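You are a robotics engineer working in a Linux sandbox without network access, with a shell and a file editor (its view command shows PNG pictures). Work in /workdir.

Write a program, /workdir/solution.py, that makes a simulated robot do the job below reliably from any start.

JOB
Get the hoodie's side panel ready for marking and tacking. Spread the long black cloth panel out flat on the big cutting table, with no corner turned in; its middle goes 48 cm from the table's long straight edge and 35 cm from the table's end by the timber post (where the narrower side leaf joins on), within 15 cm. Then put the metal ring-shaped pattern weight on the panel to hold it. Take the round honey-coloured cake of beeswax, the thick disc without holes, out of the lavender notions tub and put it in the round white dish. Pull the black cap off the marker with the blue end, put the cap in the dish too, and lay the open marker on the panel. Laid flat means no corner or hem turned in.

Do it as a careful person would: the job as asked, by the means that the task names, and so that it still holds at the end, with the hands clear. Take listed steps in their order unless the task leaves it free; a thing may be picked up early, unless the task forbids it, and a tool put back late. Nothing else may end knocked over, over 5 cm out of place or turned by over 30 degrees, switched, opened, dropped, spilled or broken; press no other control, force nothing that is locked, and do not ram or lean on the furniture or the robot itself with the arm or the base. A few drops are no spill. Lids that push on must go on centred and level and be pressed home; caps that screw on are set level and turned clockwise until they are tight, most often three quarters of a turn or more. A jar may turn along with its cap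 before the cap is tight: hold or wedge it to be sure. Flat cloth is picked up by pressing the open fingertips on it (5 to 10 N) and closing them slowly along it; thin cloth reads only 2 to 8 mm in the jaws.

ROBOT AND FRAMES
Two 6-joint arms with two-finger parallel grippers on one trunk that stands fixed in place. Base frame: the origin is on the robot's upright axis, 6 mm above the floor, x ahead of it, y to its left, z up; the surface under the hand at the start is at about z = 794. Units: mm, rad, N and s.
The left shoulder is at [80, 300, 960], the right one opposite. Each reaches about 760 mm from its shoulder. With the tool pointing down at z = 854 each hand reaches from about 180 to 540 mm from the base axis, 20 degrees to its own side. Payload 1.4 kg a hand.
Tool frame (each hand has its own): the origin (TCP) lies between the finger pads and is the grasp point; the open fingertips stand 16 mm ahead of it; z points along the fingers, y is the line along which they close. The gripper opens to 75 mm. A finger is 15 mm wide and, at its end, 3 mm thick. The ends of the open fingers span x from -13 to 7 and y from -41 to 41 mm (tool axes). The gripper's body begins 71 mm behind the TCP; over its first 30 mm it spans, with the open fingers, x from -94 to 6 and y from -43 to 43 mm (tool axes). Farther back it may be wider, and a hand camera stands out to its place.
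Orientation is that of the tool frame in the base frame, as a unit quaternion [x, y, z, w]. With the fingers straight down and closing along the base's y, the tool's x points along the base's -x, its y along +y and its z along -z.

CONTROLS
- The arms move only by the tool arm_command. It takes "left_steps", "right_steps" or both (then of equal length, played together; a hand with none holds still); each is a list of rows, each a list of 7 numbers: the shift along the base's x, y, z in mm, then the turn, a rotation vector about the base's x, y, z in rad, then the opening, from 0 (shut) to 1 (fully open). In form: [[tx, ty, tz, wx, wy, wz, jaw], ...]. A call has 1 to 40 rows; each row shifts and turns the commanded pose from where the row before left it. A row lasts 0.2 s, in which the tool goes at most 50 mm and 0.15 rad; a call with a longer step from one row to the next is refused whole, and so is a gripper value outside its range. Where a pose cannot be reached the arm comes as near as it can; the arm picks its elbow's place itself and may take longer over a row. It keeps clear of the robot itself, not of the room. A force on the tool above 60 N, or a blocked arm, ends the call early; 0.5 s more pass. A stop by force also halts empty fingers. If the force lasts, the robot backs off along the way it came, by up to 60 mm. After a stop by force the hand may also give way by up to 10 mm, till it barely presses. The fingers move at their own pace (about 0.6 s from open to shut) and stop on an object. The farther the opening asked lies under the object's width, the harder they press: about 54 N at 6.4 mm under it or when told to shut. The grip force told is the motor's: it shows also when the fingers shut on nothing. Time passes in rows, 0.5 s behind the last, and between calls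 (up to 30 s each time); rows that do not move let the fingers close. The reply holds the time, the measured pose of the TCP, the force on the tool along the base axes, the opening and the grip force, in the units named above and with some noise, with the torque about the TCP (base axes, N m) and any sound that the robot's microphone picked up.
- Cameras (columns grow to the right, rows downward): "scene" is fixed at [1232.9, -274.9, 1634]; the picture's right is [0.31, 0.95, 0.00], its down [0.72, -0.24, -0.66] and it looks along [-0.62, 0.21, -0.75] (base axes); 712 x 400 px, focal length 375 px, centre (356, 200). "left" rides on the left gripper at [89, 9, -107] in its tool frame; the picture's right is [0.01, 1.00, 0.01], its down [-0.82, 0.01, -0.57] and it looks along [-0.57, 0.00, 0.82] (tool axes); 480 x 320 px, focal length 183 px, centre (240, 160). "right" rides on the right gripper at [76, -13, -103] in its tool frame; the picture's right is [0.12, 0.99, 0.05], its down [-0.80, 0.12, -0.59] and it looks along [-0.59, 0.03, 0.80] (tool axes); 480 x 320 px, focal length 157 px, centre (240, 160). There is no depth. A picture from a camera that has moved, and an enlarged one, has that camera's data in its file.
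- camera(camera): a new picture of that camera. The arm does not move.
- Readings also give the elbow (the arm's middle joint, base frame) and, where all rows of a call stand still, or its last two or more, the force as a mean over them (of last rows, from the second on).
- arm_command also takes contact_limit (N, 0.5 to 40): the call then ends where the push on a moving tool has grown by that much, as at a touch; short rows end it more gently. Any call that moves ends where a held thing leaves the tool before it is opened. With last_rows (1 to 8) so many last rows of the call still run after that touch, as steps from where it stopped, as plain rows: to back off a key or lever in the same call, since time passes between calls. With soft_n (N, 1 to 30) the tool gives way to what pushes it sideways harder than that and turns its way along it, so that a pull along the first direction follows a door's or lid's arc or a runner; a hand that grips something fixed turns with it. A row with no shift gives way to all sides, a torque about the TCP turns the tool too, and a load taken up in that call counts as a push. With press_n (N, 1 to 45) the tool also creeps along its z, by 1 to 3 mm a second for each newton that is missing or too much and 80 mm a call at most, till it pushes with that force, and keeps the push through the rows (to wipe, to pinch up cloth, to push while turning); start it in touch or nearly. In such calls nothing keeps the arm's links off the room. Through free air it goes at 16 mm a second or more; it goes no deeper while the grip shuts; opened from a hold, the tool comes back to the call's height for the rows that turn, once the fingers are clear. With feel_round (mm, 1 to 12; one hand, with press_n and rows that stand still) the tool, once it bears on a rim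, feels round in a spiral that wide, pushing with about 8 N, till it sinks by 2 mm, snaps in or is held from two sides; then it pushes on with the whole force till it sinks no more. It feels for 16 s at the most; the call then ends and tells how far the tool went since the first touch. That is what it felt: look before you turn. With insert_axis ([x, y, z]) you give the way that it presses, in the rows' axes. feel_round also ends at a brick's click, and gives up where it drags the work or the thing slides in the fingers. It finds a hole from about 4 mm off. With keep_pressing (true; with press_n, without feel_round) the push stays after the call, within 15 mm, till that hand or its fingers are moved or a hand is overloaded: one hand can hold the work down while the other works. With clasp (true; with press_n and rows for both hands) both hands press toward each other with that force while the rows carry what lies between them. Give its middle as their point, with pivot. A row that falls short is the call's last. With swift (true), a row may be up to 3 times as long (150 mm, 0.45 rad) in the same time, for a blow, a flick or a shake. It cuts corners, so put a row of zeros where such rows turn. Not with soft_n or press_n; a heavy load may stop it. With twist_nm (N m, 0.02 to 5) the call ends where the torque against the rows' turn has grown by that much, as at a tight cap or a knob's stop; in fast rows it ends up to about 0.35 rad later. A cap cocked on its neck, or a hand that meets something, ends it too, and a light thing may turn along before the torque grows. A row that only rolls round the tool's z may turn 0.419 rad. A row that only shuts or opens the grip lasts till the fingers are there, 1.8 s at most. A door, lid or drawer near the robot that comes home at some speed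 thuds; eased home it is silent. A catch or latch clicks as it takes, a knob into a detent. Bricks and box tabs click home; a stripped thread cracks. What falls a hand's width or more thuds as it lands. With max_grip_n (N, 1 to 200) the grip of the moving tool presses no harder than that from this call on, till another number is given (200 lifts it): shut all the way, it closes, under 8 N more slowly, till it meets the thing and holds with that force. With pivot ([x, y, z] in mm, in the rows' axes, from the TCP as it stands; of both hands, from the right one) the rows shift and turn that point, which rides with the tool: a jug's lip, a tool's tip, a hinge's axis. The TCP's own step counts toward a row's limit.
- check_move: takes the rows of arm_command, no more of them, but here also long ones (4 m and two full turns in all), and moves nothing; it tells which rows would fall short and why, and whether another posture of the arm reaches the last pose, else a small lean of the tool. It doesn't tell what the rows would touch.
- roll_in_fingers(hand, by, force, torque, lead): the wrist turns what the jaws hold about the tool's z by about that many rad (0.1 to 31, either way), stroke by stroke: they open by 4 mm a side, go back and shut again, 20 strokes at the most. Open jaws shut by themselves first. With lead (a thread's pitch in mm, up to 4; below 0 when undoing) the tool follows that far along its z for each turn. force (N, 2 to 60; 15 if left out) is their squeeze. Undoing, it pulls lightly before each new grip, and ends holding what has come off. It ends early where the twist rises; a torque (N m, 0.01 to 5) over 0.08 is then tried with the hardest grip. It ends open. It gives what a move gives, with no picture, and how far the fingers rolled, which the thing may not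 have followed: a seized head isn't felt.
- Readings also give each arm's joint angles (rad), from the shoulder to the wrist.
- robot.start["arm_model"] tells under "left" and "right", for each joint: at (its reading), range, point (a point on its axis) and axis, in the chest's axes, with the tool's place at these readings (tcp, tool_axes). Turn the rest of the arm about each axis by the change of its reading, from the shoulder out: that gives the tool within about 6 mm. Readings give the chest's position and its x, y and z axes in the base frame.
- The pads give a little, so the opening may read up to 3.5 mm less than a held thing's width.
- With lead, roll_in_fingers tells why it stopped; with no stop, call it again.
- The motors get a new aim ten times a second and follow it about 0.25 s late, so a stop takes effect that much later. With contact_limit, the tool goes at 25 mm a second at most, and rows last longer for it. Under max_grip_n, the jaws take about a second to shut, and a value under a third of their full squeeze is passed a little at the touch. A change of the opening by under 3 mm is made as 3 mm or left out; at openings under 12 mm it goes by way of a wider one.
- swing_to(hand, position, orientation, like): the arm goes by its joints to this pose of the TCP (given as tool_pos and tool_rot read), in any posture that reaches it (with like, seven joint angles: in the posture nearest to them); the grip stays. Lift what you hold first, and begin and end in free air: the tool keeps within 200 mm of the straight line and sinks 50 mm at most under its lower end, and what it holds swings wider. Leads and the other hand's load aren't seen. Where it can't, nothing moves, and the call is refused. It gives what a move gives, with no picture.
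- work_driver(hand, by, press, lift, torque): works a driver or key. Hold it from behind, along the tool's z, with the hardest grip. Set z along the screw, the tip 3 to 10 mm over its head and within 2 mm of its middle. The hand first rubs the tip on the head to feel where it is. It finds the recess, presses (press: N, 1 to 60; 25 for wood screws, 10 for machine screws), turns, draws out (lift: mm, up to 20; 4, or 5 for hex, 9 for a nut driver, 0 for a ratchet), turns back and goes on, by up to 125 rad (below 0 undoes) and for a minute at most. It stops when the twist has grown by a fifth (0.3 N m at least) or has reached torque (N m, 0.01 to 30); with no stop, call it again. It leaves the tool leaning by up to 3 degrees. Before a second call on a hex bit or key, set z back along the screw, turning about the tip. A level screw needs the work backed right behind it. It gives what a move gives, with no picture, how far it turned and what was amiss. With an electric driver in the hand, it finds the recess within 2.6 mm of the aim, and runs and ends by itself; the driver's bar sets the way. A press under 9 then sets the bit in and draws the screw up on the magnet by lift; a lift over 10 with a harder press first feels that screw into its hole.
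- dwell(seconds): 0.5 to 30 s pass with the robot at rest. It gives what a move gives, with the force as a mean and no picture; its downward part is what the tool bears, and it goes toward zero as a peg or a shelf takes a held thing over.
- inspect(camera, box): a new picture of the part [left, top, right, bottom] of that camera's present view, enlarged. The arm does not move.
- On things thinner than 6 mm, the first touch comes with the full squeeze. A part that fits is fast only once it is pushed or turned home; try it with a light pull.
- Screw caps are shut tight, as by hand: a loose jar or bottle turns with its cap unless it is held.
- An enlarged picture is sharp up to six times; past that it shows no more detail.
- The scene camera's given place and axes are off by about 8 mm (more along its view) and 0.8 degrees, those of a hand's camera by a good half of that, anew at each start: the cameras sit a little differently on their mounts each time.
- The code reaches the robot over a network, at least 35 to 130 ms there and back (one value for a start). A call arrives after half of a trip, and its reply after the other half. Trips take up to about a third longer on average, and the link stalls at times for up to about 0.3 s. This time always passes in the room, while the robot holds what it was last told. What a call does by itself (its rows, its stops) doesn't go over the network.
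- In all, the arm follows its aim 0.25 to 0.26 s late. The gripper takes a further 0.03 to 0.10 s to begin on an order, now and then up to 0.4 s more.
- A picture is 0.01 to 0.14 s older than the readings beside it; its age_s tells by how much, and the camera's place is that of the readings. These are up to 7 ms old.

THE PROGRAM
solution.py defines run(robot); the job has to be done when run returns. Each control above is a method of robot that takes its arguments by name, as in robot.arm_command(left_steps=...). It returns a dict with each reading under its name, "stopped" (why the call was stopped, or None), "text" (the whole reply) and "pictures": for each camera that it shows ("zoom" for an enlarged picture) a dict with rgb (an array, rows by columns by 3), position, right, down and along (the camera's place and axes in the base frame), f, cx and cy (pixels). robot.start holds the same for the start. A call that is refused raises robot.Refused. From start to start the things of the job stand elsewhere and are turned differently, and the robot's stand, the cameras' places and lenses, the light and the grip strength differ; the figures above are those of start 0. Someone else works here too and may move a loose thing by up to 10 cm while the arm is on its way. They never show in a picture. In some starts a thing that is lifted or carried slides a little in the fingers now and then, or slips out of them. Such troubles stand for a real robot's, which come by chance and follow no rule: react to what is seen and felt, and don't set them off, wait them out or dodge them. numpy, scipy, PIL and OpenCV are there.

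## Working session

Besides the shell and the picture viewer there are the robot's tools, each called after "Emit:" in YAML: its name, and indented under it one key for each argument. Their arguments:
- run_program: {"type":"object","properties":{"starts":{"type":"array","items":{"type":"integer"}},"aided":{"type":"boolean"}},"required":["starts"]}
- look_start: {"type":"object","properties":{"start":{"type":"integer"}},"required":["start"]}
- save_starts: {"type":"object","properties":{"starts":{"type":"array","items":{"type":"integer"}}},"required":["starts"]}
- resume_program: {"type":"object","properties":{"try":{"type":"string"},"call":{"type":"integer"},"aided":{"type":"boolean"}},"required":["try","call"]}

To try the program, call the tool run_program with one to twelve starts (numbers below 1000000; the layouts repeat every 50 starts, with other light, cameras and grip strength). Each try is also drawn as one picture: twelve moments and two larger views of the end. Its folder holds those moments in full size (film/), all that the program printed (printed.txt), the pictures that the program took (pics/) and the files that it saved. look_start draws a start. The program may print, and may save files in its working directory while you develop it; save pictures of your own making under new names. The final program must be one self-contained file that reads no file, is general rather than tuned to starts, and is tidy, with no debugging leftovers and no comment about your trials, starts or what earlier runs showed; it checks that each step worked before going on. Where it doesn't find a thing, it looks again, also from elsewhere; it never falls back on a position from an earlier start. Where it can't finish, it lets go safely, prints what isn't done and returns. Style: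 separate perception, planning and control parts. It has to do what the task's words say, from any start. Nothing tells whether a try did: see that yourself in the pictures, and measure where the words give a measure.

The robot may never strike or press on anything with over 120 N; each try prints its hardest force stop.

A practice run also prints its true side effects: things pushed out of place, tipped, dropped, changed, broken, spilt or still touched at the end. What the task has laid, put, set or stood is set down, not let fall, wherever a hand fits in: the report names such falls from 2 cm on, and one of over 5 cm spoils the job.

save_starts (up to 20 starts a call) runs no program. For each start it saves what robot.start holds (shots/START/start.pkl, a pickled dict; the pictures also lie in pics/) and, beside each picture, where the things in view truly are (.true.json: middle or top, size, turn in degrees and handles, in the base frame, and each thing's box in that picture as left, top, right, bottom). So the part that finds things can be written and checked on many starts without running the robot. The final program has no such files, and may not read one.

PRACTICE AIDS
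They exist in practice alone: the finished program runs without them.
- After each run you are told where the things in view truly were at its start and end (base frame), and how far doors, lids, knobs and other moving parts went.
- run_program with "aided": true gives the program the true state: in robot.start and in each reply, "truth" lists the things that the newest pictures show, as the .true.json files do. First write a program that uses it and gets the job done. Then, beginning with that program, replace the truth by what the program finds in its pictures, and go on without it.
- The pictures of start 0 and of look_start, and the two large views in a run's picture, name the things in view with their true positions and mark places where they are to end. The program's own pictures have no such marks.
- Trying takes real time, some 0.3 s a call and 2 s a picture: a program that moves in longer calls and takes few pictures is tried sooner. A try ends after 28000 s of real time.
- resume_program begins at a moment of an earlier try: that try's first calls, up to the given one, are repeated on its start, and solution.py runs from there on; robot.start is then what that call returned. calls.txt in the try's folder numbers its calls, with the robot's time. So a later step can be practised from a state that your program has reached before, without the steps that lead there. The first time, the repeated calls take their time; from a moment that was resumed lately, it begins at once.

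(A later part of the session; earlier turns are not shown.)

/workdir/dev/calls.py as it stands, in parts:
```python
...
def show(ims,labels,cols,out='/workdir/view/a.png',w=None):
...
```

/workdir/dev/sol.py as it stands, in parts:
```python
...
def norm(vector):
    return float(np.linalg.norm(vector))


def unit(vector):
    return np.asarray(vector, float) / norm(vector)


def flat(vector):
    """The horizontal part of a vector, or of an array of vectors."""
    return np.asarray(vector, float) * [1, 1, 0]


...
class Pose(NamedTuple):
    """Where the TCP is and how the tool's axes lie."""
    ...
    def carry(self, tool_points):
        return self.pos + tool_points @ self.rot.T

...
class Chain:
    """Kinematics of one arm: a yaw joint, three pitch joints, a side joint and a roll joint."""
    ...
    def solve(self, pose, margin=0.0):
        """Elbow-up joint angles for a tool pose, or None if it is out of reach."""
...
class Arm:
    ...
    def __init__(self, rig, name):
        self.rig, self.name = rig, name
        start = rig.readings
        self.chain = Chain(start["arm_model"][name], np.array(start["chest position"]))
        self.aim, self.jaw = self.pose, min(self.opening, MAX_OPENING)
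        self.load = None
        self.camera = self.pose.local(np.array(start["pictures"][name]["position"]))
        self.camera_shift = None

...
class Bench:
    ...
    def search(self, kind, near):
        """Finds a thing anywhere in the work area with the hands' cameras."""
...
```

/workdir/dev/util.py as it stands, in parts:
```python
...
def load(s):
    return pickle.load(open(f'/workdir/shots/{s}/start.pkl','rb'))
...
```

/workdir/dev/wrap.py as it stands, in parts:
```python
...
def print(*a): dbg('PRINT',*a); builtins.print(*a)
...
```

```bash
cd /workdir && cat src/60_job.py
```

```text
# ======================================================================================
# The job
# ======================================================================================

class Kind(NamedTuple):
    """One of the things of the job: how it is found, its shape, and how it is gripped."""
    name: str
    find: Callable
    top: float                            # height over the table at which it is sighted
    radius: float                         # half its width between the fingers
    ends: tuple = None                    # of a long thing, along its axis from where it is sighted
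    plan_grasp: Callable = None
    opening: float = MAX_OPENING
    grip_force: float = 50.0
    look_heights: tuple = (80, 50)        # from which a hand looks at it on the way down

    def spine(self, sighting):
        """Points along the thing's middle line."""
        if self.ends is None:
            return np.array([sighting.pos])
        return sighting.pos + np.outer(np.linspace(*self.ends, 7), sighting.axis)


DISH = Kind("dish", find_dish, DISH_HEIGHT, DISH_RADIUS)
RING = Kind("ring weight", find_ring, RING_HEIGHT, RING_RADIUS, None, plan_ring_grasp,
            look_heights=(80, 45, 22))
WAX = Kind("beeswax", find_wax, TUB_FLOOR + WAX_HEIGHT, WAX_RADIUS, None, plan_wax_grasp,
           WAX_OPENING, 25.0)
MARKER = Kind("marker", find_marker, BAND_HEIGHT, MARKER_RADIUS,
              (-BAND_TO_END, MARKER_LENGTH - BAND_TO_END), plan_any_marker_grasp, MARKER_OPENING, 55.0)
CAP = Kind("cap", find_cap, CAP_RADIUS, CAP_RADIUS, (-15, 15), plan_cap_grasp, MARKER_OPENING, 45.0)

PARKING = {"left": Pose(np.array([250.0, 480, 1000]), attitude(30 * DEG, 10 * DEG)),
           "right": Pose(np.array([170.0, -600, 1000]), attitude(-40 * DEG, 10 * DEG))}
WAITING = Pose(np.array([470.0, -540, 0]), attitude(-25 * DEG, 15 * DEG))     # with a load
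# Places from which the hands overlook the work area: hand, x, y, heading and tilt in degrees.
LOOKOUTS = (("right", 310, -300, 0, 3), ("right", 330, -110, 10, 5), ("right", 310, -480, 0, 3),
            ("right", 500, -330, 0, 15), ("right", 490, -170, 10, 15), ("left", 330, 90, -5, 5),
            ("left", 330, 250, 0, 3), ("right", 260, -200, -40, 0))
ATTEMPTS = 5


class Bench:
    """What is known of the work area, and the ways to look at it."""

    def __init__(self, rig):
        self.rig = rig
        self.table_z = TABLE_Z
        self.edge = self.panel = self.tub = None
        self.other_cloth = []
        self.things = {}

    def obstacles(self, *without):
        """The robot's body and all that is known to stand on the table, but for these kinds."""
        z = self.table_z
        found = [SHOULDER_BAR, *(Obstacle(outline, 0, z + 10) for outline in self.other_cloth)]
        if self.tub is not None:
            found.append(Obstacle(self.tub, 0, z + (TUB_HEIGHT if WAX in without else 100)))
        return found + [Obstacle(kind.spine(thing), kind.radius, z + kind.top + 4)
                        for kind, thing in self.things.items() if kind not in without]

    def travel(self, arm, pose, *without):
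        """Takes a hand to a pose, or as near as it reaches, over whatever is in the way."""
        pose = need(arm.chain.within_reach(pose), f"the {arm.name} hand cannot reach there")
        pace = 25.0 if arm.load else 45.0
        if norm(pose.pos - arm.pose.pos) < 60 and norm(turn_of(pose.rot @ arm.pose.rot.T)) < 0.3:
            arm.move(pose, pace)
        else:
            arm.play(plan_route(arm.chain, arm.aim, pose, arm.body(), self.obstacles(*without),
                                self.table_z, pace))

    def park(self, *arms):
        """Takes hands out of the way. A hand that holds something stays over the table."""
        for arm in arms or self.rig.arms:
            pose = WAITING.raised_to(self.table_z + 45) if arm.load else PARKING[arm.name]
            if norm(arm.aim.pos - pose.pos) > 40 and not (arm.load and arm is self.rig.left):
                self.travel(arm, pose)

    def note(self, kind, view, near=None):
        """Looks for a thing in a view, and remembers where it is if it is there."""
        if kind is not WAX and self.tub is not None:
            view = replace(view, hidden=view.hidden.copy())
            view.hide([0.88 * self.tub + 0.12 * self.tub.mean(axis=0)], 0)
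        thing = kind.find(view, self.table_z + kind.top, near)
        if thing:
            self.things[kind] = thing
        return thing

    def glance(self, kind):
        """Looks for a thing with the scene camera: where it was, then all over the table."""
        known = self.things.get(kind)
        middle = np.array([420.0, self.tub[:, 1].min() - 190, self.table_z])
        return (known and self.note(kind, self.rig.scene_view(known.pos, 130), known.pos)
                or self.note(kind, self.rig.scene_view(middle, 250)))

    def lookouts(self, near):
        """Views from the free hands, from one place after another, the nearest first."""
        def distance(lookout):
            return norm(near[:2] - [100, 0] - lookout[1:3])

        for name, x, y, yaw, tilt in sorted(LOOKOUTS, key=distance):
            arm = getattr(self.rig, name)
            if not arm.load:
                self.park(self.rig.other(arm))
                self.travel(arm, Pose(np.array([x, y, self.table_z + 165]),
                                      attitude(*degrees(yaw, tilt))))
                yield self.rig.hand_view(arm)

    def search(self, kind, near):
        """Finds a thing anywhere in the work area with the hands' cameras."""
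        self.things.pop(kind, None)
        for view in self.lookouts(near):
            if self.note(kind, view, near) or self.note(kind, view):
                return self.things[kind]
        self.park()
        return need(self.glance(kind) or self.note(kind, self.rig.scene_view()),
                    f"the {kind.name} is nowhere to be seen")

    def locate(self, kind):
        """Where a thing is now."""
        known = self.things.get(kind)
        usual = self.tub.mean(axis=0) - [0, 80, 0] if kind is WAX else WORK_MIDDLE
        return self.glance(kind) or self.search(kind, known.pos if known else usual)

    def first_seen(self, find, near, name):
        """What a finder sees with the scene camera, or else with a hand's camera."""
        self.park()
        for view in itertools.chain([self.rig.scene_view()], self.lookouts(near)):
            found = find(view, self.table_z)
            if found is not None:
                return found, view
        raise Trouble(f"the {name} is nowhere to be seen")

    def see_panel(self):
        near = self.panel.middle if self.panel else WORK_MIDDLE
        self.panel, view = self.first_seen(find_panel, near, "panel")
        self.other_cloth = find_other_cloth(view, self.panel)
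        return self.panel

    def see_furniture(self):
        self.tub, _ = self.first_seen(find_tub, WORK_MIDDLE, "tub")
        self.edge, _ = self.first_seen(find_long_edge, WORK_MIDDLE, "table's long edge")

    def see_table_end(self):
        """A point on the table's end, from the scene camera or else from the left hand."""
        arm, end = self.rig.left, find_table_end(self.rig.scene_view(), self.edge)
        for y in (150, 50, 250):
            if end is None:
                self.travel(arm, Pose(np.array([580, y, self.table_z + 200]), attitude(0, 38 * DEG)))
                end = find_table_end(self.rig.hand_view(arm), self.edge)
        need(end is not None, "the table's end is not to be seen")
        return end

    def calibrate(self, arm, bare):
        """Finds how a hand's camera sits, from its fingertips against a bare part of the table."""
        toward = flat(bare - arm.chain.foot)
        tilt = np.arctan2(norm(toward) - 470, 150) - 33 * DEG
        arm.jaw = MAX_OPENING
        for yaw in yaw_of(toward) + degrees(4, -4, 12, -12, -24, -40):
            if arm.camera_shift is None:
                self.park(self.rig.other(arm))
                place = at_height(arm.chain.foot + 470 * heading(yaw), self.table_z + 160)
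                self.travel(arm, Pose(place, attitude(yaw, tilt)))
                pos, rot = arm.pose
                view = self.rig.hand_view(arm).moved(pos, rot.T, -pos)
                arm.camera_shift = find_camera_shift(view, arm.opening)

    def align_scene_camera(self):
        """Shifts the scene camera so that it sees the panel where the right hand does."""
        arm, panel = self.rig.right, self.panel
        for back in (130, 170, 90):
            self.travel(arm, Pose(panel.middle - back * heading(panel.yaw) + 100 * UP,
                                  attitude(panel.yaw)))
            by_hand = match_panel(self.rig.hand_view(arm), panel)
            by_scene = match_panel(self.rig.scene_view(), panel)
            if by_hand and by_scene:
                shift = flat(by_hand.middle - by_scene.middle)
                self.rig.scene_shift += shift
                return shift
        raise Trouble("the right hand does not see the panel")

    def felt_table(self, arm):
        """Takes the table's height from fingertips that stand on it."""
        rise = arm.pose.carry(TIP_CORNER)[2] - self.table_z
        self.table_z += rise
        self.edge.point[2] += rise
        self.rig.scene_shift[2] += rise


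class Handler:
    """Takes things up and sets them down."""

    def __init__(self, rig, bench):
        self.rig, self.bench = rig, bench

    def close_in(self, arm, kind, plan_grasp):
        """Lowers a hand over a thing look by look, anew if it has moved; returns the grasp."""
        bench = self.bench
        for _ in range(4):
            bench.park(self.rig.other(arm))
            thing = bench.things[kind]
            grasp = plan_grasp(arm.chain, thing, bench.obstacles(kind))
            for height in kind.look_heights:
                need(grasp, f"the {kind.name} is out of the {arm.name} hand's reach")
                stand_off = 20 * backward(grasp) if kind is WAX else 0
                bench.travel(arm, grasp.shifted(height * UP + stand_off))
                seen = bench.note(kind, self.rig.hand_view(arm), thing.pos)
                if not seen:
                    bench.search(kind, thing.pos)
                if not seen or norm(flat(seen.pos - thing.pos)) > 30:
                    break
                grasp = (grasp.shifted(seen.pos - thing.pos) if seen.axis is None
                         else plan_grasp(arm.chain, seen, bench.obstacles(kind)))
                thing = seen
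            else:
                return need(grasp, f"the {kind.name} is out of the {arm.name} hand's reach")
        raise Trouble(f"the {kind.name} was not seen twice in the same place")

    def take(self, arm, kind, plan_grasp):
        """Grips a thing where it lies, and lifts it."""
        if arm.load:
            self.put_aside(arm)
        arm.jaw = kind.opening
        grasp = self.close_in(arm, kind, plan_grasp)
        touched = arm.touch_down(grasp, kind.top + 4, 15)
        if kind is WAX:
            arm.open_to(2 * kind.radius + 2)          # slip in between it and its neighbours
            arm.sink(Pose(at_height(arm.pose.pos, grasp.pos[2]), grasp.rot), 10)
        elif touched and arm is self.rig.right and abs(arm.pose.pos[2] - grasp.pos[2]) < 12:
            self.bench.felt_table(arm)
        arm.ease()
        arm.grip(Load(kind, grasp.local(kind.spine(self.bench.things[kind])), tilt_of(grasp.rot)))
        del self.bench.things[kind]
        arm.lift_off(14 if kind is WAX else 25)
        if kind is WAX:
            for back, up in ((12, 35), (20, 65)):
                arm.move(grasp.shifted(back * backward(grasp) + up * UP))

    def able(self, arms, kind, plan_grasp):
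        """The first of these hands that can grasp a thing, or None."""
        thing, obstacles = self.bench.things[kind], self.bench.obstacles(kind)
        return next((arm for arm in arms if plan_grasp(arm.chain, thing, obstacles)), None)

    def fetch(self, kind, arms, plan_grasp=None):
        """Gets a thing into one of these hands; if it lies awkwardly, it is moved first."""
        plan_grasp = plan_grasp or kind.plan_grasp
        for _ in range(3):
            for arm in self.rig.arms:
                if arm.holds(kind) and arm in arms:
                    return arm
                if arm.holds(kind):
                    self.put_aside(arm)
            self.bench.locate(kind)
            arm = self.able(arms, kind, plan_grasp)
            if arm:
                self.take(arm, kind, plan_grasp)
                return arm
            helper = need(self.able(self.rig.arms[::-1], kind, kind.plan_grasp),
                          f"the {kind.name} is out of reach")
            self.take(helper, kind, kind.plan_grasp)
            self.put_aside(helper)
        raise Trouble(f"the {kind.name} cannot be brought to hand")

    def set_down(self, arm, pose, late=25):
        """Lowers what a hand holds until it bears, at most `late` below the pose, and lets go."""
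        kind, spine, _ = arm.load
        if arm.touch_down(pose, 10, late):
            arm.ease()
        points = arm.pose.carry(spine)
        arm.open_to(arm.opening + 10)
        axis = kind.ends and unit(flat(points[-1] - points[0]))
        self.bench.things[kind] = Sighting(points[0] - (kind.ends[0] * axis if kind.ends else 0), axis)
        arm.lift_off(45)

    def put_aside(self, arm):
        """Sets what a hand holds down on a bare spot of the table."""
        bench, (kind, spine, tilt) = self.bench, arm.load
        obstacles = bench.obstacles() + [Obstacle(bench.panel.outline, 0, bench.table_z)]
        spot = need(plan_spare_spot(arm.chain, spine, tilt, self.rig.right.chain, bench.edge,
                                    obstacles), f"there is no bare spot for the {kind.name}")
        bench.park(self.rig.other(arm))
        bench.travel(arm, spot.shifted(35 * UP))
        self.set_down(arm, spot)
        bench.park(arm)

    def put_on_panel(self, arm, plan_spot):
        """Sets what a hand holds down on the panel, following the panel if that is moved."""
        bench = self.bench
        for _ in range(3):
            middle = at_height(bench.panel.middle, bench.table_z + 2)
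            panel = bench.panel.moved(middle, bench.panel.yaw)
            spot = need(plan_spot(panel), f"the panel has no spot for the {arm.load.kind.name}")
            bench.travel(arm, spot.shifted(35 * UP))
            now = match_panel(self.rig.scene_view(), panel)
            if not now or norm(now.middle - panel.middle) < 12:
                break
            bench.panel = now
        self.set_down(arm, spot)

    def put_in_dish(self, arm, plan_spot, late):
        """Sets what a hand holds down in the dish, as the hand's own camera sees the dish."""
        bench = self.bench
        for _ in range(4):
            dish = bench.things.get(DISH) or bench.locate(DISH)
            spot = need(plan_spot(dish), f"the {arm.name} hand cannot reach into the dish")
            bench.travel(arm, spot.shifted(65 * UP), arm.load.kind)
            seen = fit_dish_rim(self.rig.hand_view(arm), dish.pos) or bench.locate(DISH)
            bench.things[DISH] = seen
            if norm(flat(seen.pos - dish.pos)) < 25:
                self.set_down(arm, spot.shifted(seen.pos - dish.pos), late)
                return
        raise Trouble("the dish was not seen twice in the same place")


class Job:
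    """The steps of the job. Each one starts from the state of things and can be tried again."""

    def __init__(self, robot):
        self.rig = Rig(robot)
        self.left, self.right = self.rig.arms
        self.bench = Bench(self.rig)
        self.handler = Handler(self.rig, self.bench)
        self.goal = self.spread = None
        self.uncapped = False

    def steps(self):
        """Each step's name, what does it, and what tells that it is done."""
        return (("measuring out the panel's place", self.get_ready, lambda: self.goal is not None),
                ("spreading the panel", self.spread_panel, self.panel_is_spread),
                ("weighting the panel", self.weight_panel, lambda: self.is_on_panel(RING)),
                ("putting the beeswax in the dish", self.move_wax, lambda: self.is_in_dish(WAX)),
                ("pulling the cap off", self.pull_cap, lambda: self.uncapped),
                ("putting the cap in the dish", self.move_cap, lambda: self.is_in_dish(CAP)),
                ("laying the marker on the panel", self.lay_marker,
                 lambda: self.is_on_panel(MARKER)))

    def get_ready(self):
        bench = self.bench
        for arm in self.rig.arms:
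            arm.jaw = MAX_OPENING
            arm.line(arm.chain.within_reach(arm.aim.raised_to(960)))
        bench.see_furniture()
        bench.see_panel()
        end = bench.see_table_end()
        for arm in self.rig.arms:
            bench.calibrate(arm, bench.edge.goal(end))
        end += bench.align_scene_camera()
        bench.see_furniture()
        self.spread, self.goal = bench.see_panel(), bench.edge.goal(end)

    # ---- Checks

    def panel_miss(self):
        return norm(flat(self.bench.panel.middle - self.goal))

    def panel_is_flat(self):
        panel = self.bench.panel
        dbg('flat', panel.shortfall(self.spread).max(), panel.area / self.spread.area, 'miss', self.panel_miss(), 'goal', self.goal)
        return panel.shortfall(self.spread).max() < 15 and panel.area > 0.88 * self.spread.area

    def panel_is_spread(self):
        self.bench.see_panel()
        return self.panel_is_flat() and self.panel_miss() < GOAL_TOLERANCE - 8

    def lying(self, kind):
        """The middle line of a thing as it lies, with the hands clear; None if it is held."""
        if any(arm.holds(kind) for arm in self.rig.arms):
            return None
        self.bench.park()
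        return kind.spine(self.bench.locate(kind))

    def is_on_panel(self, kind):
        points = self.lying(kind)
        if points is None:
            return False
        outside = Obstacle(self.bench.see_panel().outline).aside(points)
        dbg('on panel', kind.name, outside)
        return np.median(outside) < -15 and outside.max() < 20

    def is_in_dish(self, kind):
        points = self.lying(kind)
        if points is None:
            return False
        off = norm(flat(points.mean(axis=0) - self.bench.locate(DISH).pos))
        dbg('in dish', kind.name, off)
        return off < DISH_RADIUS - kind.radius

    # ---- The panel

    def spread_panel(self):
        bench, arm = self.bench, self.right
        for kind in (RING, DISH, MARKER):
            bench.locate(kind)
        panel = bench.see_panel()
        if self.panel_is_flat():
            way = plan_slide(arm.chain, panel, self.goal, bench.obstacles())
        else:
            way = plan_smoothing(arm.chain, panel, self.spread)
        self.drag(panel, need(way, "the hand cannot take the panel where it belongs"))

    def drag(self, panel, way):
        """Presses the open fingertips on the panel and takes it along."""
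        bench, arm = self.bench, self.right
        arm.jaw = SLIDE_OPENING
        bench.park(self.left)
        bench.travel(arm, way[0].shifted(50 * UP))
        now = match_panel(self.rig.scene_view(), panel)
        need(now and norm(now.middle - panel.middle) < 20, "the panel is no longer where it was")
        need(arm.touch_down(way[0], 22, 35), "the fingers felt no table under the panel")
        bench.felt_table(arm)
        way = [pose.shifted((arm.pose.pos[2] - way[0].pos[2]) * UP) for pose in way]
        arm.push(way[:1], -7 * UP)
        arm.push(way[1:], -7 * UP + 1.5 * unit(flat(way[-1].pos - way[0].pos)))
        arm.lift_off(45)

    def weight_panel(self):
        arm = self.handler.fetch(RING, [self.right])
        self.handler.put_on_panel(arm, lambda panel: plan_ring_spot(
            arm.chain, panel, arm.load.tilt, self.bench.obstacles()))

    # ---- The wax

    def reaching_dish(self, arms, tilt):
        """Those of the hands that reach into the dish."""
        dish = self.bench.locate(DISH).pos
        return [arm for arm in arms
                if plan_wax_spot(arm.chain, dish - 20 * UP, tilt, [SHOULDER_BAR])]

    def move_wax(self):
        """Sets the wax on the dish's floor, a little to one side to leave room for the cap."""
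        def plan_spot(dish):
            away = unit(flat(dish.pos - self.left.chain.foot))
            return plan_wax_spot(arm.chain, dish.pos + 5 * away - (DISH_HEIGHT - DISH_FLOOR) * UP,
                                 arm.load.tilt, self.bench.obstacles(WAX, DISH))

        arm = self.handler.fetch(WAX, self.reaching_dish([self.right, self.left], WAX_TILT))
        self.handler.put_in_dish(arm, plan_spot, 25)

    # ---- The marker

    def pull_cap(self):
        holder, puller = self.handler.fetch(MARKER, [self.right], plan_marker_grasp), self.left
        self.bench.travel(holder, Meeting.barrel)
        holder.settle(Meeting.barrel, 3)
        self.grip_cap()
        start = puller.pose
        self.uncapped = need(self.rig.pull_apart(puller, holder, Meeting.to_tip),
                             "the cap does not come off")
        puller.line(start.shifted(25 * Meeting.to_tip))

    def grip_cap(self):
        """Finds the held marker's cap from several sides, and grips it."""
        arm, views = self.left, []
        arm.jaw = CAP_OPENING
        lookouts = [Pose.putting(arm.camera, place, Meeting.looking)
                    for place in Meeting.camera_places]
        self.bench.travel(arm, lookouts[0].shifted([-30, 60, 0]))
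        for lookout in lookouts:
            arm.move(lookout, 20)
            views.append(self.rig.hand_view(arm, mask_other=False))
        cap = find_held_cap(views, Meeting.place, Meeting.to_tip)
        need(cap is not None, "the cap is not to be seen on the held marker")
        grasp = Meeting.cap.shifted(cap - Meeting.place)
        before = grasp.shifted(grasp.rot @ [-25, 0, -28])
        arm.move(before.shifted(35 * UP), 20)
        arm.move(before)
        arm.settle(grasp)
        arm.grip(Load(CAP, grasp.local(CAP.spine(Sighting(cap, Meeting.to_tip))), 35 * DEG))
        DEVSHOT(self)

    def move_cap(self):
        bench = self.bench
        bench.park(self.right)
        wax_offset = bench.things[WAX].pos - bench.things[DISH].pos
        arm = self.handler.fetch(CAP, self.reaching_dish([self.left, self.right], CAP_TILT))
        self.handler.put_in_dish(arm, lambda dish: plan_cap_spot(
            arm.chain, dish.pos, dish.pos + wax_offset, arm.load.spine,
            bench.obstacles(WAX, DISH)), -2)

    def lay_marker(self):
        arm = self.handler.fetch(MARKER, [self.right], plan_marker_grasp)
        self.bench.park(self.left)
        self.handler.put_on_panel(arm, lambda panel: plan_marker_spot(
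            arm.chain, panel, self.bench.obstacles()))

    # ---- When something goes wrong

    def attempt(self, name, do, done):
        """Does a step until it is seen to be done; tells whether it is."""
        for tried in range(ATTEMPTS):
            try:
                if tried and done():
                    return True
                do()
                if done():
                    return True
                print(f"{name}: not right yet")
            except Trouble as trouble:
                print(f"{name}: {trouble}")
                self.get_clear()
        return False

    def get_clear(self):
        """After a trouble: parts the hands if both are at the marker, and lifts them clear."""
        self.uncapped |= self.rig.heard_pop
        with suppress(Trouble):
            self.rig.rest()
        with suppress(Trouble):
            if self.right.holds(MARKER) and not self.uncapped:
                self.rig.play({arm: [arm.pose] for arm in self.rig.arms})
                if norm(self.left.pose.pos - Meeting.place) < 80:
                    self.left.open_to(CAP_OPENING)
                    self.left.line(self.left.pose.shifted(self.left.pose.rot @ [-35, 0, -45]))
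        for arm in self.rig.arms:
            with suppress(Trouble):
                if arm.pose.pos[2] < self.bench.table_z + 50:
                    arm.lift_off(50)

    def finish(self):
        """Sets down whatever is still held, and takes the hands clear."""
        for arm in self.rig.arms:
            with suppress(Trouble):
                if arm.load:
                    self.handler.put_aside(arm)
                self.bench.park(arm)


def run(robot):
    job = Job(robot)
    steps = job.steps()
    left_over = list(itertools.dropwhile(lambda step: job.attempt(*step), steps))
    job.finish()
    if left_over:
        print("Not done: " + ", ".join(name for name, _, _ in left_over))
```

```bash
cd /workdir && cat dev/wrap.py dev/ed.py dev/tr.sh dev/sum.py dev/none.py; ls dev runs
```

```text
# ---- dev wrapper
import pickle, builtins, time, traceback
np.set_printoptions(precision=1,suppress=True,linewidth=200)
LOG=[];TRUTH={};_out=open('trace.txt','w')
def dbg(*a): builtins.print(f'[{len(LOG)-1}]',*a,file=_out,flush=True)
def print(*a): dbg('PRINT',*a); builtins.print(*a)
def caller():
    return '<'.join(f.name for f in traceback.extract_stack()[-9:-2][::-1] if f.name not in('command','play','call','run','main','<module>','<lambda>'))
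class Spy:
    def __init__(s,r): s._r=r; s.start=r.start; s.Refused=r.Refused; s.note('start',r.start,{})
    def note(s,tag,rep,kw):
        LOG.append((tag,dict(rep,kw=kw)))
        for x in rep.get('truth') or []: TRUTH[x['name']]=x
    def __getattr__(s,n):
        f=getattr(s._r,n)
        def call(**kw):
            rep=f(**kw); s.note(caller(),rep,kw)
            if n=='arm_command':
                ex=[l for l in rep['text'].split('\n') if not l.startswith(('t:','left_','right_','chest','right joints','left joints','stops so'))]
                if ex: dbg('TEXT',ex)
            return rep
        return call
_play=Arm.play
def play(self,poses,**o):
    try: _play(self,poses,**o)
    finally: dbg(f"t={self.rig.readings['t']:.0f} {self.name[0]} n={len(poses or [])}",self.pose.pos,'lag',self.pose.pos-self.aim.pos,turn_of(self.pose.rot@self.aim.rot.T)/DEG,'F',self.reading('wrist_force'),'T',self.reading('torque')*10,'o',self.opening,caller()[:50])
Arm.play=play
def _spyfind(name):
    f=globals()[name]
    def g(view,*a,**k):
        r=f(view,*a,**k); d=r
        if isinstance(r,Panel): d=(r.middle,round(r.yaw/DEG),round(r.length),round(r.area))
        elif isinstance(r,np.ndarray) and r.ndim>1: d=r.mean(0)
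        dbg(name,d); CALLS.append((len(LOG)-1,name,replace(view,rgb=view.rgb.astype(np.uint8)).__dict__,[x.__dict__ if isinstance(x,(Panel,Edge)) else x for x in a])); return r
    globals()[name]=g
CALLS=[]
for _n in [n for n in list(globals()) if n in('find_ring','find_dish','find_wax','find_marker','find_cap','find_panel','match_panel','find_table','find_table_end','find_camera_shift','find_tub')]: _spyfind(_n)
for _k in ('RING','WAX','DISH','MARKER','CAP'): globals()[_k]=globals()[_k]._replace(find=globals()[globals()[_k].find.__name__])
def DEVSHOT(job):
    job.rig.robot.camera(camera='right'); job.rig.robot.inspect(camera='left', box=[140, 120, 340, 300])
    pulls={job.left:Meeting.to_tip,job.right:-Meeting.to_tip}; most=min(a.chain.strength(a.aim,Meeting.to_tip) for a in pulls); st={}
    for a,p in pulls.items():
        w=[a.chain.pushing(a.aim,f*p) for f in np.linspace(0,most*1.2,13)]
        st[a.name+'_steps']=[[*map(float,[*(y.pos-x.pos),*turn_of(y.rot@x.rot.T),0])] for x,y in zip(w,w[1:])]
    dbg('CHECK',most,job.rig.robot.check_move(**st)['text'][:300])
_run=globals().get('run')
def run(robot):
    try: (globals().get('main') or _run)(Spy(robot))
    except Exception:
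        dbg(traceback.format_exc()); print("CRASH",traceback.format_exc()[-160:])
    finally: pickle.dump(LOG,open('log.pkl','wb')); pickle.dump(CALLS,open('calls.pkl','wb'))
def cloth():
    c=TRUTH['black side panel']; return c['centre'],c['lies_open'],c['top_z']
def sub(f,*pairs):
    import glob
    f=glob.glob('/workdir/src/'+f+'*')[0]; s=open(f).read()
    for p in pairs:
        assert p[0] in s,p[0]
        if len(p)==2: s=s.replace(p[0],p[1],1)
        else:
            a=s.index(p[0]); b=s.index(p[1],a+1) if p[1] else len(s); s=s[:a]+p[2]+s[b:]
    open(f,'w').write(s)
#!/bin/bash
# usage: tr.sh run start [from] [to]
awk -v a=${3:-0} -v b=${4:-9999} '{n=substr($1,2)+0; if($1 !~ /^\[/ || (n>=a && n<=b)) print}' /workdir/runs/$(printf %03d $1)_start$2/trace.txt | sed 's/  */ /g; s/\[ /[/g; s/ \]/]/g; s/<_run.*//; s/Sighting(pos=array//; s/, axis=None, capped=False)//; s/ F \[[^]]*\] T \[[^]]*\]//' | cut -c1-${W:-135}
"""usage: sum.py run   compact per-start summary from aided logs"""
import sys,pickle,glob,re,numpy as np,cv2
for d in sorted(glob.glob(f'/workdir/runs/{int(sys.argv[1]):03d}_*'),key=lambda d:int(d.split('start')[1])):
    L=pickle.load(open(d+'/log.pkl','rb')); T={}; T0={}; ev=[]
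    for i,(tag,r) in enumerate(L):
        for x in r.get('truth') or []:
            n=x['name']
            if n in('black side panel','pattern weight','cake of beeswax','sorting dish','fabric marker','marker cap','left end of the cutting table'):
                c=np.array(x.get('centre') or x.get('top')); 
                if n in T and np.linalg.norm((c-T[n][0])[:2])>(5 if 'dish' in n else 20) and ('dish' in n or not re.search('put_|push|lift_off|pull_|park<move_cap|take<.*wax',tag) or 'close_in' in tag): ev.append(f"{i}:{n.split()[-1]}{np.linalg.norm((c-T[n][0])[:2]):.0f}@{tag.split('<')[0]}/{tag.split('<')[-2] if '<' in tag else ''}")
                T[n]=(c,x); T0.setdefault(n,c)
    tr=open(d+'/trace.txt').read()
    f=lambda p:' '.join(re.findall(p,tr))
    miss=np.linalg.norm((T['black side panel'][0]-T['left end of the cutting table'][0])[:2]) if T else -1
    print(d.split('start')[1],f'miss {miss:.0f}/',f(r'miss (\d+)'),'| calNone',tr.count('shift None'),'| rim',f(r'rim 0(\.\d\d)'),'| held',f(r'held cap 0(\.\d\d)'),'| pull',f(r'pull (\d+)')[-2:],'| dish',f(r'in dish \w+ (\d+)'),'| None',f(r'(?:find|match)_(ring|dish|wax|marker|cap|panel|table_end|tub) None'),'| heard',f(r'heard: (\w+)'),'|',' '.join(ev))

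dev:
calls.py
data.py
e1.py
e2.py
e3.py
e4.py
e5.py
ed.py
explib.py
inhand.py
kin.py
lp.py
mont.py
none.py
o.png
pics.py
resume.py
s_meet.py
s_meet2.py
s_meet3.py
s_meet4.py
s_meet5.py
s_meet6.py
sol.py
sum.py
t_det.py
t_dish.py
t_held.py
t_pull.py
t_ring.py
t_tab.py
t_tip.py
t_wax.py
tr.sh
tt.py
util.py
v1.py
v2.py
v3.py
wrap.py
x1.py
x_buck.py
x_pull1.py
x_self.py

runs:
003_start1
004_start15
005_start1
005_start15
005_start2
006_start13
006_start4
007_start33
008_start15
008_start17
008_start30
008_start33
008_start35
008_start7
009_start0
009_start10
009_start19
009_start24
010_start0
011_start19
011_start24
012_start24
013_start24
014_start24
015_start24
016_start19
016_start24
016_start3
017_start10
017_start22
017_start24
017_start3
018_start10
018_start101
018_start113
018_start117
018_start125
018_start129
018_start131
018_start135
019_start101
019_start113
020_start101
```

```bash
cd /workdir && for f in calls t_ring t_wax t_held x_self inhand; do echo "--- $f"; cat dev/$f.py; done
```

```text
--- calls
import sys,pickle,glob,numpy as np,cv2
sys.path.insert(0,'/workdir/dev')
import sol
from sol import *
sol.dbg=lambda *a:None
np.set_printoptions(precision=1,suppress=True,linewidth=200)
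def calls(pat,name,tagpart=''):
    for d in sorted(glob.glob('/workdir/runs/'+pat)):
        try: C=pickle.load(open(d+'/calls.pkl','rb')); L=pickle.load(open(d+'/log.pkl','rb'))
        except Exception: continue
        T={}; j=0
        for i,n,v,a in C:
            while j<=i:
                for x in L[j][1].get('truth') or []: T[x['name']]=x
                j+=1
            if n==name and tagpart in L[i][0]:
                v=View(**v); v.rgb=v.rgb.astype(np.float32)
                yield d.split('/')[-1].replace('_start','/')+f':{i}',v,a,dict(T),(L[i][0],next(L[k][1] for k in range(i,-1,-1) if 'right_tool_rot' in L[k][1]))
def show(ims,labels,cols,out='/workdir/view/a.png',w=None):
    from PIL import Image
    o=[]
    for im,l in zip(ims,labels):
        im=np.clip(im,0,255).astype(np.uint8)
        if w: im=cv2.resize(im,(w,int(w*im.shape[0]/im.shape[1])),interpolation=cv2.INTER_AREA if w<im.shape[1] else cv2.INTER_CUBIC)
        im=im.copy(); cv2.putText(im,l,(3,12),0,0.4,(255,0,0),1); o.append(im)
    h=max(i.shape[0] for i in o); W=max(i.shape[1] for i in o); o=[np.pad(i,((0,h-i.shape[0]),(0,W-i.shape[1]),(0,0))) for i in o]
    while len(o)%cols: o.append(np.zeros_like(o[0]))
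    Image.fromarray(np.vstack([np.hstack(o[i:i+cols]) for i in range(0,len(o),cols)])).save(out)
--- t_ring
from calls import *
import time
def fit(view, guess, radii, doubt):
    right, down = np.gradient(cv2.GaussianBlur(np.log(view.rgb + 25), (0, 0), 1), axis=(1, 0))
    field = ((right + 1j * down) ** 2).mean(axis=2)
    field /= abs(field) + ndimage.gaussian_filter(abs(field), 3) + 0.008 ** 2
    field = (field - 0.6 * ndimage.gaussian_filter(field, 6)) * (view.hidden == 0)
    random, best = np.random.default_rng(0), np.zeros((1, 5))
    for spread in (1, 0.2, 0.15, 0.1, 0.05):
        tries = np.clip(random.choice(best, 10000) + random.uniform(-spread, spread, (10000, 5)), -1, 1)
        middles, leans = guess + tries[:, :3] * doubt, tries[:, 3:] * 9 * DEG
        spokes = COMPASS + (leans @ COMPASS[:, :2].T)[..., None] * UP
        scores=0
        for r,w in radii:
            pixels = view.project(middles[:, None] + r * spokes)
            along = (np.roll(pixels, 1, axis=1) - np.roll(pixels, -1, axis=1)) @ [1, 1j]
            edges = ndimage.map_coordinates(ndimage.gaussian_filter(field, 0.7 + 2 * spread),
                                        np.moveaxis(pixels[..., ::-1], -1, 0), order=1)
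            scores = scores-w*np.real(edges * along.conj() / along).mean(axis=1)
        best = tries[np.argsort(-scores)[:200]]
    k=scores.argmax()
    return middles[k],leans[k],scores[k],pixels[k]
ims=[];ls=[];cnt={}
for l,v,a,T,e in calls(sys.argv[1],'find_ring','hand_view'):
    k=l.split(':')[0]; cnt[k]=cnt.get(k,0)+1
    if cnt[k]>3: continue
    r=find_ring(v,*a)
    if not r: continue
    R=Rotation.from_quat(e[1]['right_tool_rot']).as_matrix(); side=R[:2,1]; fw=-unit(flat(R[:,0]))[:2]
    m,lean,s,px=fit(v,r.pos,[(10.5,0.25),(30.7,0.75)],10)
    print(l,round(v.origin[2]-a[0]),r.pos,m-r.pos,'roll',round(lean@side/DEG,1),'pitch',round(lean@fw/DEG,1),round(s,2),'lat',round(m[:2]@side,1))
    im=cv2.resize(v.rgb,None,fx=2,fy=2,interpolation=cv2.INTER_CUBIC); px=px*2+0.5
    for q in px.round().astype(int): cv2.circle(im,tuple(q),0,(255,0,0),-1)
    c=px.mean(0).astype(int); im=np.pad(im,((100,100),(100,100),(0,0)))[c[1]+20:c[1]+180,c[0]:c[0]+200]
    ims+= [im]; ls+=[l]
show(ims[:24],ls,6)
--- t_wax
from calls import *
ims=[];ls=[];sc=[]
sol.dbg=lambda *a: sc.append(a[1])
shape=np.vstack([r*COMPASS-d*UP for r,d in ((20,0),(22,2.5),(22,13.5),(20,16))])
for l,v,a,T,e in calls(sys.argv[1],'find_wax','close_in'):
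    r=find_wax(v,*a)
    if not r: continue
    d=glob.glob('/workdir/runs/'+l.split(':')[0].replace('/','_start'))[0]; L=pickle.load(open(d+'/log.pkl','rb'))
    g=next(x for x in L[int(l.split(':')[1]):] if x[0].startswith('grip'))[1]; h='left' if 'left_steps' in g['kw'] else 'right'
    g=L[[id(x[1]) for x in L].index(id(g))-1][1]
    P=Pose(np.array(g[h+'_tool_pos']),Rotation.from_quat(g[h+'_tool_rot']).as_matrix()); zt=P.carry(TIP_CORNER)[2]+16
    o=shape[cv2.convexHull(v.project(r.pos+shape).astype(np.float32),returnPoints=False)[:,0]]
    f=fit_outlines(v,r.pos,[o],[20,20,15],4*DEG)
    print(l,h[0],round(v.origin[2]-a[0]),'z-touch old',round(r.pos[2]-zt,1),'exp',round(a[0]-zt,1),'new',f and round(f.pos[2]-zt,1),f and f.pos-r.pos,round(sc[-1],2))
    px=v.project((f or r).pos+o)
    im=cv2.resize(v.rgb,None,fx=2,fy=2,interpolation=cv2.INTER_CUBIC); px=px*2+0.5
    for q in px.round().astype(int): cv2.circle(im,tuple(q),0,(255,0,0),-1)
    c=px.mean(0).astype(int); im=np.pad(im,((100,100),(100,100),(0,0)))[c[1]+40:c[1]+160,c[0]+20:c[0]+180]
    ims+= [im]; ls+=[l]
show(ims[:32],ls,8)
--- t_held
import sys; sys.path.insert(0,'dev')
import pickle, numpy as np, re
import sol
from sol import *
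from mont import mont
sol.dbg=print
np.set_printoptions(precision=1,suppress=True,linewidth=200)
ims=[]
for run in sys.argv[1:]:
    L=pickle.load(open(f'runs/{run}/log.pkl','rb'))
    sh=np.array(re.findall(r'find_camera_shift \[(.*)\]',open(f'runs/{run}/trace.txt').read())[0].split(),float)
    views=[]
    P=lambda r,h='left':Pose(np.array(r[h+'_tool_pos']),Rotation.from_quat(r[h+'_tool_rot']).as_matrix())
    for i,(tag,r) in enumerate(L):
        if tag.startswith('hand_view<take_cap') and 'left' in r['pictures']:
            v=View.of(r['pictures']['left']); p=P(L[i-1][1]); v.origin+=p.rot@sh; views.append(v)
            T={t['name']:t for t in r['truth']}
    print(run,'cam',p.local(v.origin),v.axes[:,2]@p.rot*10,v.focal,'shift',sh,'true',np.array(T['marker cap']['centre'])-Meeting.place, 'axis',unit(np.array(T['marker cap']['centre'])-T['fabric marker']['centre'])*100,Meeting.to_tip*100)
    c=find_held_cap(views,Meeting.place,Meeting.to_tip)
    if c is None: c=Meeting.place
    for v in views:
        im=cv2.resize(v.rgb[...,::-1].astype(np.uint8),None,fx=3,fy=3,interpolation=cv2.INTER_CUBIC)
        ac=unit(np.cross(Meeting.to_tip,UP)); rim=8*COMPASS[:,:2]@[ac,np.cross(Meeting.to_tip,ac)]
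        pts=np.vstack([c+rim+e*19*Meeting.to_tip for e in(-1,1)])
        cv2.polylines(im,[cv2.convexHull((v.project(pts)*3+1).astype(np.int32))],True,(0,255,0),1)
        im=cv2.copyMakeBorder(im,200,200,200,200,0); u,w=(v.project(c)*3+200).astype(int); ims.append(im[w-110:w+150,u-120:u+120])
cv2.imwrite('dev/o.png',mont(ims,6))
--- x_self
import re
def main(robot):
    job=Job(robot); b=job.bench; arm=job.right; rng=np.random.default_rng(0); res=[]
    b.park(job.left)
    while len(res)<500:
        p=np.array([rng.uniform(200,330),rng.uniform(-450,-60),rng.uniform(770,800)]); yaw=yaw_of(p-arm.chain.foot)+rng.uniform(-90,90)*DEG; tilt=rng.uniform(8,40)*DEG
        q=standing(p,attitude(yaw,tilt))
        if not arm.chain.reaches(q): continue
        w=[arm.aim,q.shifted([60,0,60]),q]
        st=[[*map(float,[*(y.pos-x.pos),*turn_of(y.rot@x.rot.T),1])] for x,y in zip(w,w[1:])]
        res.append((q.pos,q.rot,arm.chain.solve(q),robot._r.check_move(right_steps=st)['text']))
    pickle.dump(res,open('self.pkl','wb'))
--- inhand
"""usage: inhand.py run [start]: marker axis & centre in right tool frame over time (truth vs reading)"""
import sys,pickle,glob,numpy as np
from scipy.spatial.transform import Rotation as R
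np.set_printoptions(precision=0,suppress=True,linewidth=200)
for d in sorted(glob.glob(f'/workdir/runs/{int(sys.argv[1]):03d}_start{sys.argv[2] if len(sys.argv)>2 else "*"}')):
    L=pickle.load(open(d+'/log.pkl','rb')); out=[];last=None
    for i,(tag,r) in enumerate(L):
        T={x['name']:x for x in r.get('truth') or []}
        if 'right_opening' in r and 11<r['right_opening']<16 and 'fabric marker' in T:
            M=R.from_quat(r['right_tool_rot']).as_matrix(); c=(np.array(T['fabric marker']['centre'])-r['right_tool_pos'])@M
            a=None
            if 'marker cap' in T:
                ax=(np.array(T['marker cap']['centre'])-T['fabric marker']['centre'])@M
                if np.linalg.norm(ax)<60: a=round(np.degrees(np.arctan2(ax[2],ax[0]))-10)
            if len(sys.argv)>2: print(i,tag[:40],c,a,T['fabric marker']['tilt'],r['right_opening'],r['right_grasp_force'])
            elif last is None or np.linalg.norm(c-last)>9: out.append(f"{i}{tag.split('<')[0][:4]}/{tag.split('<')[1][:5]}{c}{a}".replace(' ','').replace('.',','));last=c
    print(d.split('start')[1],*out)
```

```bash
cd /workdir && cat > /tmp/a.py <<'E'
import sys; sys.path.insert(0,'dev')
from calls import *
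import collections,re
res=pickle.load(open('runs/020_start101/self.pkl','rb'))
c=collections.Counter(re.sub(r'-?\d+(\.\d+)?',lambda m:m.group(0) if len(m.group(0))==1 and m.group(0) in '12' else 'N',r[3])[:330] for r in res)
for k,v in c.most_common(8): print(v,k)
print([r[3] for r in res if 'body' in r[3]][:2])
L=pickle.load(open('runs/020_start101/log.pkl','rb')); s=L[0][1]
ch=Chain(s['arm_model']['right'],np.array(s['chest position']))
print(ch.points,ch.limits)
E
python3 /tmp/a.py
```

```text
341 every row is in reach
142 right hand would fall short: row 2 (row 2: the arm would meet the robot's body; short by N mm and N rad; no clear posture reaches the last pose from here; it does with the tool turned by [N, N, N] rad about the base axes)
17 right hand would fall short: row 2 (row 2: the arm would meet the robot's body; short by N mm and N rad; no clear posture reaches the last pose from here)
["right hand would fall short: row 2 (row 2: the arm would meet the robot's body; short by 35.0 mm and 0.0 rad; no clear posture reaches the last pose from here; it does with the tool turned by [0.035, 0.262, 0.0] rad about the base axes)", "right hand would fall short: row 2 (row 2: the arm would meet the robot's body; short by 20.0 mm and 0.0 rad; no clear posture reaches the last pose from here; it does with the tool turned by [-0.105, 0.244, 0.0] rad about the base axes)"]
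[[  59.9 -300.   919.1]
 [  79.8 -297.6  960. ]
 [  88.1 -296.6 1223.9]
 [ 333.9 -267.3 1272.8]
 [ 373.8 -262.6 1199.1]
 [ 334.9 -267.  1163.5]] [[-2.6  3. ]
 [-1.5  2.1]
 [ 0.   3.1]
 [-1.5  1.5]
 [ 0.   3.1]
 [-2.1  2.1]]
```

```bash
cd /workdir && cat > /tmp/a.py <<'E'
import sys; sys.path.insert(0,'dev')
from calls import *
import collections,re
res=pickle.load(open('runs/020_start101/self.pkl','rb'))
L=pickle.load(open('runs/020_start101/log.pkl','rb')); s=L[0][1]
ch=Chain(s['arm_model']['right'],np.array(s['chest position']))
rows=[]
for p,R,j,t in res:
    m=re.search(r'short by ([\d.]+)',t); sh=float(m.group(1)) if m else 0
    q=Pose(p+sh*unit([1,0,1]),R); jj=ch.solve(q)
    if jj is None: continue
    cam=q.carry(np.array([90,0,-115.]))
    rows.append((sh,*cam,norm(flat(cam-ch.foot)),*q.pos,*jj))
rows=np.array(rows)
im=np.full((450,1350,3),255,np.uint8)
for r in rows:
    col=(255,0,0) if r[0]>0 else (0,160,0)
    if r[0]>80: col=(0,0,255)
    cv2.circle(im,(int((r[2]+520)*0.9),int(450-(r[1]-50)*1.6)),2,col,-1)
    cv2.circle(im,(450+int((r[4])*1.5),int(450-(r[3]-800)*2.5)),2,col,-1)
    cv2.circle(im,(900+int((r[1]-50)*1.5),int(450-(r[3]-800)*2.5)),2,col,-1)
show([im],['cam y-x | radial-z | x-z'],1)
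np.set_printoptions(precision=2)
print(rows[(rows[:,0]>0)&(rows[:,0]<80)][:25])
E
python3 /tmp/a.py
```

```text
[[  35.     92.2  -380.6   891.83   86.83  223.79 -400.82  831.82   -0.65   -0.42    2.79    0.33    1.35   -0.44]
 [  20.    104.46 -357.93  887.71   73.08  213.16 -308.67  803.55   -0.07   -0.32    2.83    0.37    1.43   -0.48]
 [  46.    131.04  -49.32  868.2   260.57  271.04  -61.44  828.46    1.02    0.18    2.32    0.33    2.13    1.02]
 [  32.    111.28 -325.38  899.68   57.31  239.99 -296.7   836.93   -0.03   -0.51    2.81    0.39    1.46   -0.22]
 [  44.    171.83 -121.66  864.67  210.55  252.48 -239.2   832.99    0.67   -0.07    2.56    0.7     2.26    1.66]
 [  35.    160.14 -320.08  866.29  102.23  293.55 -370.64  835.14   -0.26   -0.35    2.85   -0.04    1.63    0.08]
 [  17.    143.93 -186.39  867.6   141.31  232.07  -78.97  822.67    0.92   -0.07    2.66   -0.04    1.59    0.03]
 [  19.    153.07 -230.84  868.36  116.04  273.6  -159.31  827.35    0.6    -0.21    2.76   -0.03    1.61    0.05]
 [  13.    141.62 -421.98  867.94  146.82  279.52 -402.96  823.8    -0.6    -0.17    2.71    0.13    1.18   -0.64]
 [  63.    132.11 -273.58  916.13   76.89  262.33 -296.46  854.12    0.06   -0.44    2.7     0.42    1.67    0.21]
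 [  44.    106.56 -128.16  867.1   178.06  241.71 -165.18  826.02    0.89   -0.15    2.66    0.35    2.13    1.07]
 [  32.    173.53 -299.93  891.39  113.63  222.49 -176.27  831.09    0.54   -0.32    2.73    0.33    1.28   -0.6 ]
 [  34.    271.63 -326.72  911.51  213.41  226.93 -225.09  816.65    0.48   -0.13    2.62    0.63    1.37   -1.51]
 [  12.    170.58 -395.86  860.26  146.42  263.87 -299.58  802.37   -0.16   -0.15    2.76    0.23    1.17   -0.9 ]
 [  22.    215.28 -228.44  872.37  171.06  220.6  -368.22  830.44   -0.05   -0.27    2.71    0.63    2.18    1.46]
 [   5.    113.27 -217.58  869.     98.19  223.88 -159.72  793.22    0.73   -0.05    2.71    0.13    1.66    0.23]
 [  13.    154.36 -302.18  867.93   94.48  258.87 -213.95  816.79    0.32   -0.29    2.82    0.09    1.38   -0.33]
 [  19.    173.76 -178.2   862.88  166.73  277.09 -266.12  808.88    0.34   -0.11    2.69    0.27    2.02    0.97]
 [  40.    159.88  -46.56  866.37  272.44  295.49  -83.11  826.38    0.93    0.22    2.28    0.38    2.15    1.11]
 [   9.    178.77 -424.74  845.82  172.3   316.94 -430.92  798.98   -0.56    0.09    2.61   -0.08    1.29   -0.45]
 [  40.    169.27 -330.75  863.2   113.61  301.54 -373.47  818.43   -0.29   -0.17    2.76   -0.05    1.58    0.02]
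 [  12.    117.09 -214.88  869.61  102.55  250.6  -224.65  811.25    0.48   -0.26    2.81    0.16    1.82    0.5 ]
 [  11.    116.66 -356.71  871.45   80.24  247.43 -332.6   811.11   -0.26   -0.34    2.86    0.19    1.37   -0.39]
 [  18.    118.   -248.26  871.49   77.8   256.49 -230.13  828.85    0.42   -0.46    2.88    0.13    1.74    0.24]
 [  25.    148.48 -173.6   867.26  154.35  239.82 -277.15  819.73    0.41   -0.28    2.77    0.46    2.11    1.2 ]]
```

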